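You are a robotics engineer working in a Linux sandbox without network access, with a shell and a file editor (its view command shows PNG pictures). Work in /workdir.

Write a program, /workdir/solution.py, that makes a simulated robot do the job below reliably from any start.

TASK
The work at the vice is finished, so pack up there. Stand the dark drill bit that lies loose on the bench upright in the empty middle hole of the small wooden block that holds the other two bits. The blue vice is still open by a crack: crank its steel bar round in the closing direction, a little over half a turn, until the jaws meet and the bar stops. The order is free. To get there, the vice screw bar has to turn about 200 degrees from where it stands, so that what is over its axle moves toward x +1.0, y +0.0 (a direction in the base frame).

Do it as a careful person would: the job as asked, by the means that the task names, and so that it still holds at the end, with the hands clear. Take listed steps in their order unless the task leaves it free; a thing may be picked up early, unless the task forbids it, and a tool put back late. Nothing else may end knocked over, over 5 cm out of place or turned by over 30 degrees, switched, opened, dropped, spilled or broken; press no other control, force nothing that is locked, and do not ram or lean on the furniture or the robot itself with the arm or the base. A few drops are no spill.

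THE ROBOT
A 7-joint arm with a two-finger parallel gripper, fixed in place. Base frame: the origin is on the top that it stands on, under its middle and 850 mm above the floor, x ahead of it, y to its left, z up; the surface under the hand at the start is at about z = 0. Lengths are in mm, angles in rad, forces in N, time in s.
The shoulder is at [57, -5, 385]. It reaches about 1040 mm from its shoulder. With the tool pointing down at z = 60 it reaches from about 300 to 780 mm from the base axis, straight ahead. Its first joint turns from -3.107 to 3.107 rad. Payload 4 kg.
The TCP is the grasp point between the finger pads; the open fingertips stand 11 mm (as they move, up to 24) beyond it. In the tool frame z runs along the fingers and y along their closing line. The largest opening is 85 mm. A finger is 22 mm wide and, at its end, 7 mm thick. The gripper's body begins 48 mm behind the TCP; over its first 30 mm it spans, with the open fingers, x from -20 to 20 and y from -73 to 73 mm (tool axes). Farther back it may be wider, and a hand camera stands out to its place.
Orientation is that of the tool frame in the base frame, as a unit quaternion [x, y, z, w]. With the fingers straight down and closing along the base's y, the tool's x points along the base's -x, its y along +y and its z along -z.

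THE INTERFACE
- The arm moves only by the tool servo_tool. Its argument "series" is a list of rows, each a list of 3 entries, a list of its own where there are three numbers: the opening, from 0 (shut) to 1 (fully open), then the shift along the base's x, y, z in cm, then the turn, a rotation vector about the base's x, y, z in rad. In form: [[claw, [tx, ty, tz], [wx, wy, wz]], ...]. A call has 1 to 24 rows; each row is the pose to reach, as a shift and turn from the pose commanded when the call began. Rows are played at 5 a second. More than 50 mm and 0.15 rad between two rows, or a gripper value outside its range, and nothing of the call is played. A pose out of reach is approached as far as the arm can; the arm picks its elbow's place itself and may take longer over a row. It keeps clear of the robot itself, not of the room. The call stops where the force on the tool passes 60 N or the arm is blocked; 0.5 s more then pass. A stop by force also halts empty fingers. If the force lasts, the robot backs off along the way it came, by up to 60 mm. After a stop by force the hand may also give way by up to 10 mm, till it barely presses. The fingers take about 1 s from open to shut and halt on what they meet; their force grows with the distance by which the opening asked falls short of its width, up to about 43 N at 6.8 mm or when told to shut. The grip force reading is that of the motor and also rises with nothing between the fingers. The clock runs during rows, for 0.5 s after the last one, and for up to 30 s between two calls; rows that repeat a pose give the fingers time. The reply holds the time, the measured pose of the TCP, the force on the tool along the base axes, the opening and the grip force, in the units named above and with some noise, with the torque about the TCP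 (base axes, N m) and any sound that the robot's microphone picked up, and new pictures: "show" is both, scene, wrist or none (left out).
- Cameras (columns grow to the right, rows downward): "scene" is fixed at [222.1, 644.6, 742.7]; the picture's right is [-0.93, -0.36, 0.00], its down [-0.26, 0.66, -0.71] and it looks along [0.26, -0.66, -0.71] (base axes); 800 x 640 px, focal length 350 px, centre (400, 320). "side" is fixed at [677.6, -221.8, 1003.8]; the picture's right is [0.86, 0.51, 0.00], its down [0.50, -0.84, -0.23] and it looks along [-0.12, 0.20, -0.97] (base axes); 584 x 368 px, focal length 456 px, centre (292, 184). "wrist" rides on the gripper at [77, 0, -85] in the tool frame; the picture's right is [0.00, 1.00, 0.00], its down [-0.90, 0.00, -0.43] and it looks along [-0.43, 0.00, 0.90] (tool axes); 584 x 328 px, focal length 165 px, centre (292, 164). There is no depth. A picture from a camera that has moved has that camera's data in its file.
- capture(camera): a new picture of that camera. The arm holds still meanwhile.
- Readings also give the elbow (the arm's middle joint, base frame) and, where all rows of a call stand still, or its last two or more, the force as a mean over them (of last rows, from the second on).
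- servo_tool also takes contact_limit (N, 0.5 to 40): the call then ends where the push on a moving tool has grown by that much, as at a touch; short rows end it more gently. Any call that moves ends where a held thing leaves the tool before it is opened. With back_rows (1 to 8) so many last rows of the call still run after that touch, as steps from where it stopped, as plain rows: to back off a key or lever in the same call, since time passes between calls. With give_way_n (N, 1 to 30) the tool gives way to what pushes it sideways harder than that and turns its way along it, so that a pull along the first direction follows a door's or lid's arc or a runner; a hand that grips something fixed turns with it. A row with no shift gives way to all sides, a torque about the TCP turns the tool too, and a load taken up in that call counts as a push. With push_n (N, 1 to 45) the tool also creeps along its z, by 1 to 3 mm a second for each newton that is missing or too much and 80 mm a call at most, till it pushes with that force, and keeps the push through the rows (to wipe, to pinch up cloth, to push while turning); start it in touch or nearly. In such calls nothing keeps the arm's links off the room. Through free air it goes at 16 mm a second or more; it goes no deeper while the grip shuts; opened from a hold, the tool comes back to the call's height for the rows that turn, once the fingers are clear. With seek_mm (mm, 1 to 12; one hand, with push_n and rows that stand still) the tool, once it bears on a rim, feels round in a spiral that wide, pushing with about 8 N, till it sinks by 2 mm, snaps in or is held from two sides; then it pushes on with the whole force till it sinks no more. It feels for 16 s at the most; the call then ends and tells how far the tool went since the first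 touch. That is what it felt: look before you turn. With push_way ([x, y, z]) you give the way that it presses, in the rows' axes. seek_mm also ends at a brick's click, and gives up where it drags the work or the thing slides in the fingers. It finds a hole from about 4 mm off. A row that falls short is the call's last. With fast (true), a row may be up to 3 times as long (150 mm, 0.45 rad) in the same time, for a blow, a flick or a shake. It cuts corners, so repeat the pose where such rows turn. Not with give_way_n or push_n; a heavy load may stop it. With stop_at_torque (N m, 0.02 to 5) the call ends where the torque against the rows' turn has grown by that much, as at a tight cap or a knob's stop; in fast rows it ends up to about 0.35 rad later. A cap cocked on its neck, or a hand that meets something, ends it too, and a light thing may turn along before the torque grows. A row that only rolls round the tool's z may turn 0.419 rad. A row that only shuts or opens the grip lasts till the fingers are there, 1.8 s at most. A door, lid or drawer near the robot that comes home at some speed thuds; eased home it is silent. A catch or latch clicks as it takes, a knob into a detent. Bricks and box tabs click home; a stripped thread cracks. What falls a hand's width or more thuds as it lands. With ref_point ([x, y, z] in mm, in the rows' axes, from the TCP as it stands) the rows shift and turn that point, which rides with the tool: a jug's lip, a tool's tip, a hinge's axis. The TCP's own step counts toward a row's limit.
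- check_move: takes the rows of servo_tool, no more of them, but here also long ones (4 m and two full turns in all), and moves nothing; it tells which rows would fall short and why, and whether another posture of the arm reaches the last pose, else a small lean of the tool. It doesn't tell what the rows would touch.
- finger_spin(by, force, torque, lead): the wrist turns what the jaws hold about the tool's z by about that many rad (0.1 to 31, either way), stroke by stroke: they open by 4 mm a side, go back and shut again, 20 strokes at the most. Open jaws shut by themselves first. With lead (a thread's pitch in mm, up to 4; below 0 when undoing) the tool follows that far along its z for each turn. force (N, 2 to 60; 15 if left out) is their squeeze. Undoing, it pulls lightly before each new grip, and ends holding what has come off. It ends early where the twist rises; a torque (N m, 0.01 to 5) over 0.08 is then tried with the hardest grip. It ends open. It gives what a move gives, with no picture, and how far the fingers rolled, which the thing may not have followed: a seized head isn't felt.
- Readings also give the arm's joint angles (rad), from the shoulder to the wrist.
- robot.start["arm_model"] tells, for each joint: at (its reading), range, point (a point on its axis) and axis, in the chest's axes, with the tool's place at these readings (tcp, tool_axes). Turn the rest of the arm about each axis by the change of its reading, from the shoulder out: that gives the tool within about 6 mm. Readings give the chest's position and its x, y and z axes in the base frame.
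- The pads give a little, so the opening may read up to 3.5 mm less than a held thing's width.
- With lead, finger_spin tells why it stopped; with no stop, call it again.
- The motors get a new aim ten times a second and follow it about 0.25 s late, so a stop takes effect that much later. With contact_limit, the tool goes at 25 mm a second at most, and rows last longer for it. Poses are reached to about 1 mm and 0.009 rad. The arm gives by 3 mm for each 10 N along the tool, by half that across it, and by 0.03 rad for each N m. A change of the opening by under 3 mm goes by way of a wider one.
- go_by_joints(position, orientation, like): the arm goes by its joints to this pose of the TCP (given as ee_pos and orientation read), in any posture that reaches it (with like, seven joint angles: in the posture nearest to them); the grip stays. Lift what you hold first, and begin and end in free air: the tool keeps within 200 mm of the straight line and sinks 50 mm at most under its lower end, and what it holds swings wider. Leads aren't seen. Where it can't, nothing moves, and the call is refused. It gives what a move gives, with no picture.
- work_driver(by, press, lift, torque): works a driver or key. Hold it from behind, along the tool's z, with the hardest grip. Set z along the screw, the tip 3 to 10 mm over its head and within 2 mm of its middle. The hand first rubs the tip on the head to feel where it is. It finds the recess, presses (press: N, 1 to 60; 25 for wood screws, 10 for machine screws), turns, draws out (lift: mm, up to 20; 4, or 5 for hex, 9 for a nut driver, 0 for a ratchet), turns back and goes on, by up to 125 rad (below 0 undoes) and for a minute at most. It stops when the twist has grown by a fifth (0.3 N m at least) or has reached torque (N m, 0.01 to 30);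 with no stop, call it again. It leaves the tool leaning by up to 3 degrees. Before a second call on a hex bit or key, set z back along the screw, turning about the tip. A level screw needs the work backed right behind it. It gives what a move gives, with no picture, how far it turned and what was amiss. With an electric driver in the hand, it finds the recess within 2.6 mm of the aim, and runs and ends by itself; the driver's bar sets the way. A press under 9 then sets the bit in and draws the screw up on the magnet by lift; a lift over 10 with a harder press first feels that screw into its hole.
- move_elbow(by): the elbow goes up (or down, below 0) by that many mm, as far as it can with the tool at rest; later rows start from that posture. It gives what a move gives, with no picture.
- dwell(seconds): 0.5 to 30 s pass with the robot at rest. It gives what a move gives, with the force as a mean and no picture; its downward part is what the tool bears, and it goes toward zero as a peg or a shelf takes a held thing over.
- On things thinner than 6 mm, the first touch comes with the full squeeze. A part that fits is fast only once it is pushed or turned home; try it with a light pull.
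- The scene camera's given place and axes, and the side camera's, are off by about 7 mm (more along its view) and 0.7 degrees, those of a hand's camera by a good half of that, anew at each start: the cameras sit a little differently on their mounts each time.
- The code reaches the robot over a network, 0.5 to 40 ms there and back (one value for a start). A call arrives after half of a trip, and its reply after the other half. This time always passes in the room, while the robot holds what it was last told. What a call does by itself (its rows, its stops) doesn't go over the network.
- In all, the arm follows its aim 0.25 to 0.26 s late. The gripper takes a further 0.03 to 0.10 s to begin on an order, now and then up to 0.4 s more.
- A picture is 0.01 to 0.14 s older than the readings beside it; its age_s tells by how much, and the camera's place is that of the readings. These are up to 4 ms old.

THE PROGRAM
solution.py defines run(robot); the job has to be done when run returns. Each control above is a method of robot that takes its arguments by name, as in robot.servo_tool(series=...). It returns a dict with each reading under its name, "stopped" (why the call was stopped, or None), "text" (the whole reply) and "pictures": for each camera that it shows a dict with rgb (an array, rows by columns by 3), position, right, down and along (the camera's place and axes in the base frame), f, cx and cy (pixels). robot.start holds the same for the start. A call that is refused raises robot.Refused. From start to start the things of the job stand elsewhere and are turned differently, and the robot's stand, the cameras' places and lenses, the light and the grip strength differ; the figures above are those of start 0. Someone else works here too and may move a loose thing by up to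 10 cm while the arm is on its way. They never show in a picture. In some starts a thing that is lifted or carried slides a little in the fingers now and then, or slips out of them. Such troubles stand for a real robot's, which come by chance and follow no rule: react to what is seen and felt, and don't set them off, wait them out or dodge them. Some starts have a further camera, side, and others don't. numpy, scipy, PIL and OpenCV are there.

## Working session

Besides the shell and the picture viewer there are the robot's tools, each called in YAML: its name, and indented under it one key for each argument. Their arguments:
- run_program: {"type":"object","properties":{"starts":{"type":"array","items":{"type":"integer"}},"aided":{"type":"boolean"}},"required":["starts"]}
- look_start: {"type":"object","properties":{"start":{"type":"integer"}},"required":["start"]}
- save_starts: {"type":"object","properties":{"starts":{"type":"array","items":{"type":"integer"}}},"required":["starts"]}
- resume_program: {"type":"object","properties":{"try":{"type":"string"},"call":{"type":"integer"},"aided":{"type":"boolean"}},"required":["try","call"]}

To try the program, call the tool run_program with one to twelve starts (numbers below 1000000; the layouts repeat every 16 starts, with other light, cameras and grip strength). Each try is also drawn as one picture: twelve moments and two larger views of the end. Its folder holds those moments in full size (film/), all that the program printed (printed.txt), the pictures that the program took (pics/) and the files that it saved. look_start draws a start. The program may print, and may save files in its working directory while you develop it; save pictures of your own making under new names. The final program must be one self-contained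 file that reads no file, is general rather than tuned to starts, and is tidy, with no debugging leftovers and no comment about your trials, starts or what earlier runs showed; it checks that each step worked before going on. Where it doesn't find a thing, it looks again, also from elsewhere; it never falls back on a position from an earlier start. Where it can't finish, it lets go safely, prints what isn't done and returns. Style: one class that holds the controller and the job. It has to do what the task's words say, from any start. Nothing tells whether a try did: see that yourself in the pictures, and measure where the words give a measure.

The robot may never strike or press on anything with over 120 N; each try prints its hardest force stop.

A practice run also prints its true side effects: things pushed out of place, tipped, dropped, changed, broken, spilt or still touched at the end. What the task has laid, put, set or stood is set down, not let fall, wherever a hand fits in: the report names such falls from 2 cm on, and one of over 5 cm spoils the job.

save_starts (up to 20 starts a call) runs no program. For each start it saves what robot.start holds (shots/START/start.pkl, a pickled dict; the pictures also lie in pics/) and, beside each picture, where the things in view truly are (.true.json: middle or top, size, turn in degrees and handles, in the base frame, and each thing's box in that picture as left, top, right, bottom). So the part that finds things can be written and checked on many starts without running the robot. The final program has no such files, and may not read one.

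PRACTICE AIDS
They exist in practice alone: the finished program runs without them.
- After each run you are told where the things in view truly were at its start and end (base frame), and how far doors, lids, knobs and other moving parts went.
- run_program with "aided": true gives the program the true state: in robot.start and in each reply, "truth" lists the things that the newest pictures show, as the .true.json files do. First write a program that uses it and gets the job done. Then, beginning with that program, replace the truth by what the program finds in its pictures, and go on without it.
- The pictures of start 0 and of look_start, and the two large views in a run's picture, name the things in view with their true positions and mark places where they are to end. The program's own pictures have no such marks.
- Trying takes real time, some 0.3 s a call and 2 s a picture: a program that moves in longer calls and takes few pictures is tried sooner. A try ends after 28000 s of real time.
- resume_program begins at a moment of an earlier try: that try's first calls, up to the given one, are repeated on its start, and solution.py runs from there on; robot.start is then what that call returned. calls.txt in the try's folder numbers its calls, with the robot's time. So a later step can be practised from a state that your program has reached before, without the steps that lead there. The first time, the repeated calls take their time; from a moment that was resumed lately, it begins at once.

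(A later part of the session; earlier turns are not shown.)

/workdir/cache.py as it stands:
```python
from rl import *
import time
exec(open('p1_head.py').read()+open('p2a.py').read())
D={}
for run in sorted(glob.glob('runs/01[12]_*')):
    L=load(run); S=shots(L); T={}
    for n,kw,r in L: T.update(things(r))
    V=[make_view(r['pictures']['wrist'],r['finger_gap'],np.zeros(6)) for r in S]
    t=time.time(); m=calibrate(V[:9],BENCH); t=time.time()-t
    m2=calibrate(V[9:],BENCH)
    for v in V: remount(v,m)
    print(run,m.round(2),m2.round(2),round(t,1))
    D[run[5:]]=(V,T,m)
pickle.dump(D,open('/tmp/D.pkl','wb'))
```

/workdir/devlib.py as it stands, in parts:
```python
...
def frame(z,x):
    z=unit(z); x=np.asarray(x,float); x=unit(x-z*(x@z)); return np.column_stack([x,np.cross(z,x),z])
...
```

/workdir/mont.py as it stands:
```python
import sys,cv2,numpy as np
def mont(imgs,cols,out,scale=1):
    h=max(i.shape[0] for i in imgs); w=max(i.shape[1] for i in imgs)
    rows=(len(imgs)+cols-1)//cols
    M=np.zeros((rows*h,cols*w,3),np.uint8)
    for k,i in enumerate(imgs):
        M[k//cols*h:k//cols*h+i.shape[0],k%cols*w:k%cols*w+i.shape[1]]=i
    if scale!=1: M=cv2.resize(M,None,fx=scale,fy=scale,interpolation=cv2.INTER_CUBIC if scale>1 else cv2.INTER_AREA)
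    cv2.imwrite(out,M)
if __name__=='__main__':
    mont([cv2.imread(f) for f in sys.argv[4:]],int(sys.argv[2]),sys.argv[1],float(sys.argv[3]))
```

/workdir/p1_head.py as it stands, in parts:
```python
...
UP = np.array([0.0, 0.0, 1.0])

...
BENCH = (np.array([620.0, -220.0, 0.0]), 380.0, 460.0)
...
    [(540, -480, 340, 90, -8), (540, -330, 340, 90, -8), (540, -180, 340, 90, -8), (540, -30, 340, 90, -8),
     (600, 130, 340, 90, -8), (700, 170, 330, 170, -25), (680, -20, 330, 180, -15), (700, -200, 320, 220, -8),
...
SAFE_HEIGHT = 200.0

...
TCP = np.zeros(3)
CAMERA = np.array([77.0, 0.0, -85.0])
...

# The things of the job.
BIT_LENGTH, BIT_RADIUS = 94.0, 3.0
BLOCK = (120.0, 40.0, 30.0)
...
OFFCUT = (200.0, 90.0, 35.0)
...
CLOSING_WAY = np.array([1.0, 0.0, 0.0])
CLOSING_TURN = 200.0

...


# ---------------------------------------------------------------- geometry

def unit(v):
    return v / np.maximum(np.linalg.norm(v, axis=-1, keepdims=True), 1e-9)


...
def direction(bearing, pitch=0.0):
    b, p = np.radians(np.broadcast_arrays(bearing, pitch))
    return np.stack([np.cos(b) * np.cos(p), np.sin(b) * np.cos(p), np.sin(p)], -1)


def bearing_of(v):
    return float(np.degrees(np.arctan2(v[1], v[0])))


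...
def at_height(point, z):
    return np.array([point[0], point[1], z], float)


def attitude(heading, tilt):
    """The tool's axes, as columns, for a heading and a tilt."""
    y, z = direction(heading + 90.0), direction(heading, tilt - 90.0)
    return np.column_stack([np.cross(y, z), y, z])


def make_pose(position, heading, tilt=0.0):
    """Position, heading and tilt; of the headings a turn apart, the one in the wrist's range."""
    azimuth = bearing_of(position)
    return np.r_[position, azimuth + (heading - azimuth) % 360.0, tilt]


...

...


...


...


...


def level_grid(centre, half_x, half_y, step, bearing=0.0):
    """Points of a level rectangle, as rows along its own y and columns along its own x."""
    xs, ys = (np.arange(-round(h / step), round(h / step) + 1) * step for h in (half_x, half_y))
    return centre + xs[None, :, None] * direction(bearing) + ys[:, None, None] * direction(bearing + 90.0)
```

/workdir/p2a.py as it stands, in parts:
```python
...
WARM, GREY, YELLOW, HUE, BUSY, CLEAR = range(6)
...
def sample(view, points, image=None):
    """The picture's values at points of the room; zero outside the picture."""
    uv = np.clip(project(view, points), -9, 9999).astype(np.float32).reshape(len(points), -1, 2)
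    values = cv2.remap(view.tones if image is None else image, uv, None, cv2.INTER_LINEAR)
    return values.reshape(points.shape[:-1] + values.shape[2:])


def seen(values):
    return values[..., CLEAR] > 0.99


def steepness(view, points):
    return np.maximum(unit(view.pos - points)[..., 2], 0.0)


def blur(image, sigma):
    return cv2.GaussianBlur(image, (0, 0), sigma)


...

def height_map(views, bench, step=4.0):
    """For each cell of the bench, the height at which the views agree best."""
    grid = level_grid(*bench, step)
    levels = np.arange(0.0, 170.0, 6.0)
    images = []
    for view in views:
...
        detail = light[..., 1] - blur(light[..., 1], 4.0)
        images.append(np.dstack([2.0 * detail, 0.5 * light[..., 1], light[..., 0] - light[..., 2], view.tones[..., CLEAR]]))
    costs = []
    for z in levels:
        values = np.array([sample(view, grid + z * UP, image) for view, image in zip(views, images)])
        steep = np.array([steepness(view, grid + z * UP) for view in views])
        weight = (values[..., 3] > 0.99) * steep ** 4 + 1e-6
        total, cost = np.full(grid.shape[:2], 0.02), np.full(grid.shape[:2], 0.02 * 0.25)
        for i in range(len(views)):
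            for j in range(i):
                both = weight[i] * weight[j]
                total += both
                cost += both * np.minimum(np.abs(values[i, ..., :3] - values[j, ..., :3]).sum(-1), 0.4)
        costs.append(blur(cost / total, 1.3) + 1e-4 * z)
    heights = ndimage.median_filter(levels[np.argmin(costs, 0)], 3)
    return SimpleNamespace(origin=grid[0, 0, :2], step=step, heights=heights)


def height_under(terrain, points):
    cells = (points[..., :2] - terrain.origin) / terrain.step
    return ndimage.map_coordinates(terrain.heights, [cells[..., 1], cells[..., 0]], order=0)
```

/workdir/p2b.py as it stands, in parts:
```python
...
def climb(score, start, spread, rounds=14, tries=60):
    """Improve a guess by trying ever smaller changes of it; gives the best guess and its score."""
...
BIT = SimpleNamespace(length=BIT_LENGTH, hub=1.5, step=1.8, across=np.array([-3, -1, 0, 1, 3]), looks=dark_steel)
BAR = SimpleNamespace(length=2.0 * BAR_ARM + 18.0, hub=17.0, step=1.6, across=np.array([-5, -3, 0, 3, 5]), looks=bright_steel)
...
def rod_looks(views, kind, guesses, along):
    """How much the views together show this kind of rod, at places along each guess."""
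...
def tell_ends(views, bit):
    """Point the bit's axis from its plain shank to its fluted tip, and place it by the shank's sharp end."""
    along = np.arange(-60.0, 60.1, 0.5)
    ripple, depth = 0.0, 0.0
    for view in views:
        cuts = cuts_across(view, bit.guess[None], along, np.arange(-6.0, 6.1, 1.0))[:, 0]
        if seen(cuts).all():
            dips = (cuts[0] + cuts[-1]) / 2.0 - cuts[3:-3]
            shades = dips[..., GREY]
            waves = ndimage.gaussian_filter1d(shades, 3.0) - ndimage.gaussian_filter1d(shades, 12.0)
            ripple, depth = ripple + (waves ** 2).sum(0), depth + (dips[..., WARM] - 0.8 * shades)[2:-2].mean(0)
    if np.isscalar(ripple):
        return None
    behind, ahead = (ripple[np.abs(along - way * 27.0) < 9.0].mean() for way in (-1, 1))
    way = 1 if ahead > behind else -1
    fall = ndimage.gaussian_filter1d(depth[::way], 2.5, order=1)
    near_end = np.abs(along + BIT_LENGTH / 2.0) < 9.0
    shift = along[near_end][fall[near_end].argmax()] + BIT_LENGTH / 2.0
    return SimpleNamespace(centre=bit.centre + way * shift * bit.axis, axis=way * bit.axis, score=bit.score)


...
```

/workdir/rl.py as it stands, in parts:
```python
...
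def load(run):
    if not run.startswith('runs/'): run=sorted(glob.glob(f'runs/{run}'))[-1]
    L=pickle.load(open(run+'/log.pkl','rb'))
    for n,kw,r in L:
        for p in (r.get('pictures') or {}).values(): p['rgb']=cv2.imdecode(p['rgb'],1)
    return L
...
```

```bash
cd /workdir
cat >> p2b.py <<'E'


def bar_angle(views, vice):
    """The angle of the bar on its known hub, from the closing way upward, within half a turn."""
    angles = np.arange(0.0, 180.0)
    guesses = np.array([[*vice.hub, vice.bearing, angle] for angle in angles])
    bare = np.linspace(BAR.hub + 5.0, BAR_ARM, 12)
    scores = rod_looks(views, BAR, guesses, np.r_[bare, -bare]).mean(1)
    return angles[ndimage.gaussian_filter1d(scores, 1.5, mode="wrap").argmax()]


def standing_looks(views, foot, low, high):
    """How much the views show an upright bit over this place, between two heights."""
    guess = np.array([[foot[0], foot[1], 0.0, 0.0, 90.0]])
    shifts = np.array([[x, y, 0.0, 0.0, 0.0] for x in (-1.5, 0.0, 1.5) for y in (-1.5, 0.0, 1.5)])
    return rod_looks(views, BIT, guess + shifts, np.linspace(low, high, 16)).mean(1).max()


def overhang(bit, box):
    """How far the bit's tip stands out over an edge of the box that it lies square on."""
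    for side in range(4):
        outward = direction(box.bearing + 90.0 * side)
        if bit.axis @ outward > 0.95 and abs(bit.centre[2] - box.top[2] - BIT_RADIUS) < 5.0:
            return (bit.centre - box.top) @ outward - box.size[side % 2] / 2.0 + BIT_LENGTH / 2.0
    return 0.0


def edge_contrast(view, points, outward):
    """How much brighter it is just outside an outline than just inside."""
    ray = unit(points - view.pos)
    pixel = unit(outward - ray * (outward * ray).sum(-1, keepdims=True)) * np.linalg.norm(points - view.pos, axis=-1, keepdims=True) / view.f
    outside, inside = (np.exp(sample(view, points + way * 0.8 * pixel)[..., GREY]) for way in (1, -1))
    return outside - inside


def fit_foot(view, foot, grip):
    """Where the held bit stands on a bright level surface, by the outline of its lower end."""
    toward = unit(at_height(view.pos - foot, 0.0))
    rim = direction(bearing_of(toward) + np.r_[np.full(5, -90.0), np.linspace(-60.0, 60.0, 10), np.full(5, 90.0)])
    rises = np.r_[np.linspace(2.0, 12.0, 5), np.zeros(10), np.linspace(2.0, 12.0, 5)]

    def score(guesses):
        feet = np.c_[guesses, np.full(len(guesses), foot[2])]
        points = feet[:, None] + BIT_RADIUS * rim + unit(grip - feet)[:, None] * rises[:, None]
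        contrast = edge_contrast(view, points, rim)
        parts = np.array([contrast[:, part].mean(1) for part in (slice(0, 5), slice(5, 15), slice(15, 20))])
        return parts.mean(0) + parts.min(0)

    guesses = level_grid(foot, 10.0, 4.0, 0.5, bearing_of(toward)).reshape(-1, 3)[:, :2]
    return at_height(climb(score, guesses[score(guesses).argmax()], 0.5, rounds=6)[0], foot[2])
E
python3 - <<'E'
s=open('/workdir/p2b.py').read()
s=s.replace("axis=way * bit.axis, sure=max(ahead,behind)/min(ahead,behind))","axis=way * bit.axis, score=bit.score)")
open('/workdir/p2b.py','w').write(s)
s=open('/workdir/p1_head.py').read()
a=s.index('SAFE_HEIGHT'); b=s.index('# ---------------------------------------------------------------- geometry')
s=s[:a]+'''# The stretch of bench that is searched (middle and half sizes), and camera poses that cover it.
BENCH = (np.array([620.0, -220.0, 0.0]), 380.0, 460.0)
SURVEYS = np.array([
    [(540, -480, 340, 90, -8), (540, -330, 340, 90, -8), (540, -180, 340, 90, -8), (540, -30, 340, 90, -8),
     (600, 130, 340, 90, -8), (700, 170, 330, 170, -25), (680, -20, 330, 180, -15), (700, -200, 320, 220, -8),
     (620, -380, 320, 230, -15)],
    [(450, -380, 310, 270, -8), (460, -220, 310, 270, -8), (480, -50, 310, 270, -8), (520, 120, 310, 270, -8),
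     (720, 90, 300, 190, -25), (740, -90, 300, 180, -20), (700, -260, 300, 160, -20), (620, -420, 300, 130, -20),
     (600, -240, 300, 90, -8)]], float)
SAFE_HEIGHT = 200.0

# The hand, in the tool frame: the camera, the middle of the fingertips, and where a bit crosses the pads.
TCP = np.zeros(3)
CAMERA = np.array([77.0, 0.0, -85.0])
TIPS = np.array([0.0, 0.0, 24.0])
PADS = np.array([0.0, 0.0, 11.0])
FULL_GAP, BIT_GAP, BALL_GAP = 85.0, 16.0, 36.0

# The things of the job.
BIT_LENGTH, BIT_RADIUS = 94.0, 3.0
BLOCK = (120.0, 40.0, 30.0)
HOLE_DEPTH, HOLE_PITCH, STANDING_TOP = 22.0, 42.0, 115.0
OFFCUT = (200.0, 90.0, 35.0)
BAR_ARM, BALL_WIDTH = 76.0, 12.0
CLOSING_WAY = np.array([1.0, 0.0, 0.0])
CLOSING_TURN = 200.0

# The bit is laid over the offcut's edge so that the tilted hand can take it by the tip.
OVERHANG, TAKING_TILT = 36.0, -50.0


'''+s[b:]
s=s.replace('''def level_grid(''','''def aim(camera, target, heading):
    """The pose of the camera that has the target well clear of the fingers."""
    way = target - camera
    return make_pose(camera, heading, np.degrees(np.arctan2(way @ direction(heading), -way[2])) - 8.0)


def raised(pose, by):
    return pose + [0.0, 0.0, by, 0.0, 0.0]


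def hand_points(gap):
    """Points of the outside of the fingers, the gripper's body and the camera, in the tool frame."""
    slices = [(0, 11, gap / 2 + 7, 24), (0, 11, gap / 2 + 10, -5), (0, 18, gap / 2 + 30, -30), (0, 20, 65, -60),
              (0, 45, 45, -110), (80, 18, 45, -75)]
    return np.array([(middle + i * x, j * y, z) for middle, x, y, z in slices
                     for i in (-1, 0, 1) for j in (-1, -0.5, 0, 0.5, 1)])


def swept(poses, points):
    """Where points that ride with the tool are at poses of the TCP."""
    return np.array([pose[:3] + points @ attitude(*pose[3:]).T for pose in poses])


def level_grid(''')
open('/workdir/p1_head.py','w').write(s)
E
cat > t8.py <<'E'
import pickle,time,sys
from mont import mont
exec(open('p1_head.py').read()+open('p2a.py').read()+open('p2b.py').read())
np.set_printoptions(suppress=True,precision=2,linewidth=200)
D=pickle.load(open('/tmp/D.pkl','rb')); ims=[]
for k,(V,T,m) in D.items():
    c=np.array(T['thick drill bit']['centre']); h=np.array(T['drill bit block']['centre']); t=2*h-c
    v=SimpleNamespace(hub=np.array(T['vice screw bar']['handles'][0]),bearing=0)
    print(k,[np.array([standing_looks(W,p,95,112) for p in (c,t)]+[standing_looks(W,p,40,85) for p in (c,t,h)]) for W in (V[:9],V[9:11])],bar_angle(V[14:16],v))
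    Tm=height_map(V[:9],BENCH); ims.append(cv2.applyColorMap((Tm.heights*1.5).astype('uint8'),cv2.COLORMAP_TURBO))
mont(ims,6,'v/a.png',1.5)
E
python3 t8.py
```

```text
011_start16 [array([ 0.68, -0.01,  0.57,  0.16,  0.08]), array([ 0.71, -0.03,  0.58,  0.17,  0.1 ])] 20.0
011_start19 [array([ 0.61, -0.07,  0.48,  0.17, -0.04]), array([ 0.37, -0.  ,  0.49,  0.29,  0.07])] 22.0
012_start17 [array([ 0.41, -0.02,  0.31,  0.1 , -0.04]), array([ 0.69, -0.01,  0.55,  0.17,  0.07])] 21.0
012_start18 [array([ 0.68, -0.03,  0.45,  0.21, -0.04]), array([ 0.71,  0.01,  0.35,  0.19, -0.03])] 20.0
012_start20 [array([ 0.44, -0.  ,  0.34,  0.08, -0.05]), array([ 0.33, -0.  ,  0.45,  0.23,  0.03])] 20.0
012_start21 [array([ 0.59, -0.11,  0.42,  0.11, -0.01]), array([0.57, 0.09, 0.27, 0.34, 0.07])] 23.0
012_start22 [array([ 0.52, -0.02,  0.55,  0.43,  0.03]), array([ 0.7 , -0.06,  0.59,  0.41,  0.08])] 21.0
012_start23 [array([ 0.53, -0.02,  0.4 ,  0.24,  0.02]), array([0.45, 0.09, 0.38, 0.44, 0.11])] 22.0
012_start25 [array([0.61, 0.1 , 0.34, 0.12, 0.03]), array([0.64, 0.03, 0.51, 0.23, 0.06])] 20.0
012_start27 [array([0.65, 0.02, 0.5 , 0.16, 0.01]), array([0.73, 0.3 , 0.47, 0.41, 0.1 ])] 20.0
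012_start29 [array([ 0.64, -0.01,  0.52,  0.05, -0.02]), array([0.64, 0.16, 0.3 , 0.36, 0.05])] 19.0
012_start30 [array([ 0.53, -0.03,  0.37,  0.15, -0.02]), array([ 0.67, -0.03,  0.48,  0.28,  0.05])] 20.0
```

View /workdir/v/a.png

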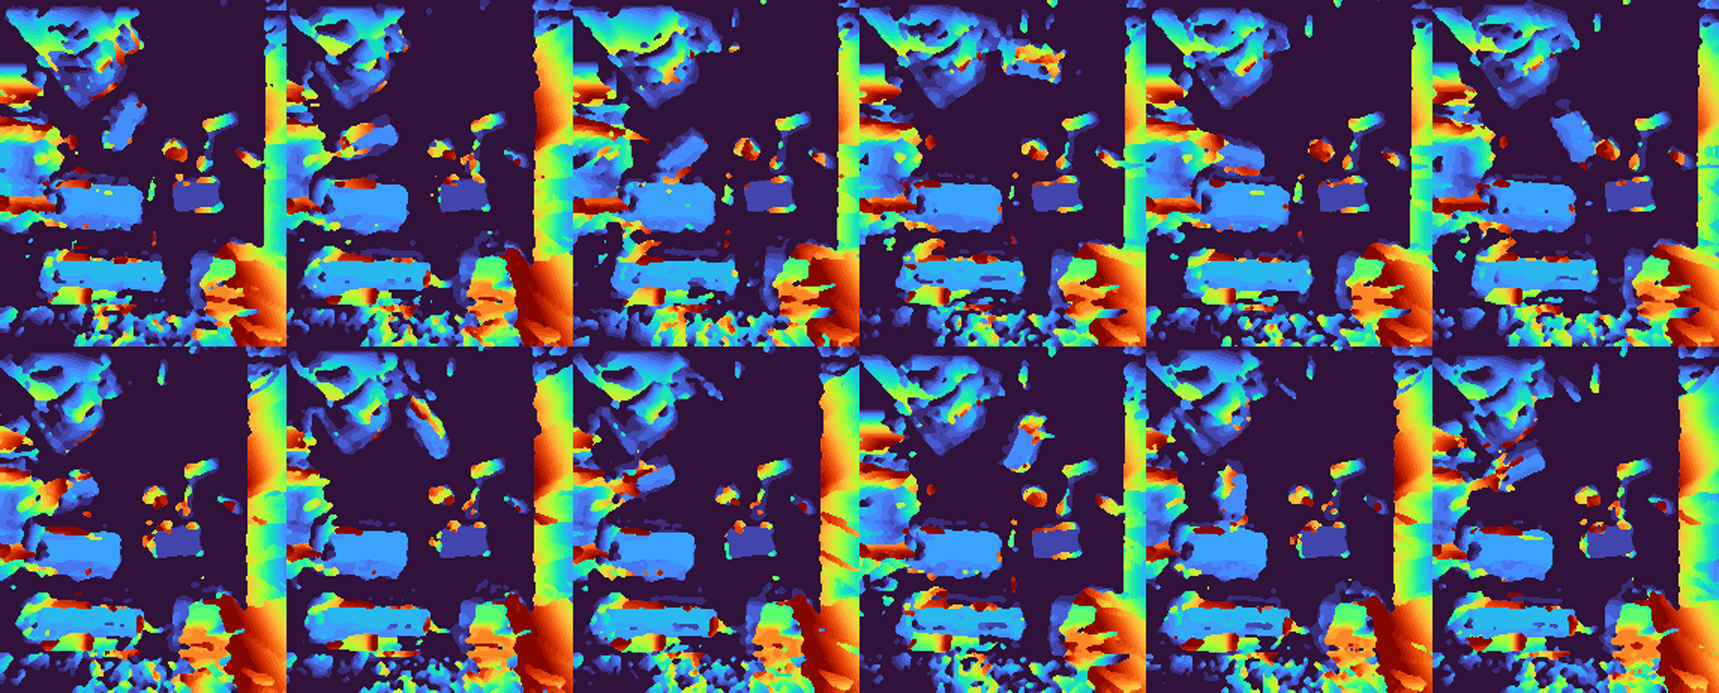

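```bash
cd /workdir && python3 - <<'E'
s=open('p2a.py').read()
a=s.index('def height_map'); b=s.index('def height_under')
s=s[:a]+'''def height_map(views, bench, step=4.0):
    """For each cell of the bench, the height at which the views agree best and don't see bare bench."""
    grid = level_grid(*bench, step)
    levels = np.arange(0.0, 170.0, 6.0)
    middle = np.array([sample(view, level_grid(bench[0], 250.0, 250.0, 10.0)) for view in views])
    usual = np.median(middle[seen(middle)], 0)
    images = []
    for view in views:
        light = np.log(blur(view.rgb, 0.8) + 15.0)
        bare = (np.abs(view.tones - usual)[..., [GREY, HUE]] < [0.6, 0.15]).all(2)
        images.append(np.dstack([2.0 * (light[..., 1] - blur(light[..., 1], 4.0)), 0.5 * light[..., 1],
                                 light[..., 0] - light[..., 2], bare, view.tones[..., CLEAR]]))
    costs = []
    for z in levels:
        values = np.array([sample(view, grid + z * UP, image) for view, image in zip(views, images)])
        weight = (values[..., 4] > 0.99) * np.array([steepness(view, grid + z * UP) for view in views]) ** 4 + 1e-6
        total, cost = np.full(grid.shape[:2], 0.02), np.full(grid.shape[:2], 0.02 * 0.4)
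        for i in range(len(views)):
            for j in range(i):
                both = weight[i] * weight[j]
                total += both
                cost += both * np.minimum(np.abs(values[i, ..., :3] - values[j, ..., :3]).sum(-1), 0.4)
        through = (weight * values[..., 3]).sum(0) / weight.sum(0)
        costs.append(blur(cost / total + min(z / 100.0, 0.4) * through, 1.3) + 4e-4 * z)
    heights = ndimage.median_filter(levels[np.argmin(costs, 0)], 3)
    return SimpleNamespace(origin=grid[0, 0, :2], step=step, heights=heights)


'''+s[b:]
open('p2a.py','w').write(s)
E
sed -i 's/^    print(k/    #print(k/' t8.py; time python3 t8.py
```

```text
real	0m47.798s
user	0m44.973s
sys	0m2.403s
```

View /workdir/v/a.png

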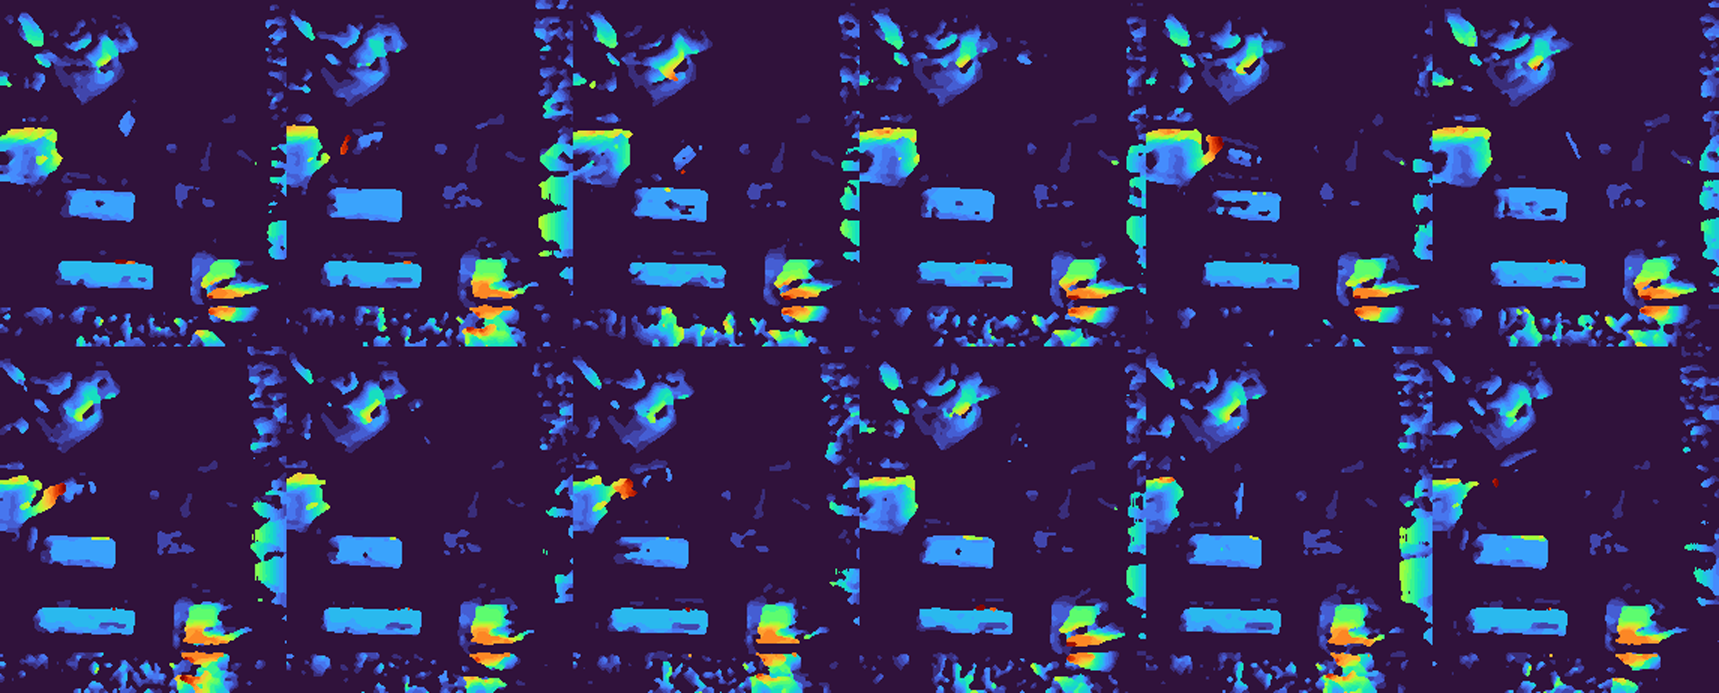

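```bash
cd /workdir && cat > t8.py <<'E'
import pickle,time,sys
from mont import mont
src=open('p1_head.py').read()+open('p2a.py').read()+open('p2b.py').read()
exec(src)
D=pickle.load(open('/tmp/D.pkl','rb')); ims=[]
for a,b,c in(('[0.4, 0.12]','min(z / 600.0, 0.2)','2e-4'),('[0.4, 0.12]','min(z / 600.0, 0.2)','4e-4'),('[0.5, 0.12]','z / 400.0','1e-4')):
  exec(src.replace('[0.6, 0.15]',a).replace('min(z / 100.0, 0.4)',b).replace('4e-4 * z',c+' * z'))
  for k in list(D)[::2]:
    Tm=height_map(D[k][0][:9],BENCH); ims.append(cv2.applyColorMap((Tm.heights*1.5).astype('uint8'),cv2.COLORMAP_TURBO))
mont(ims,6,'v/a.png',1.4)
E
python3 t8.py
```

```text
(no output)
```

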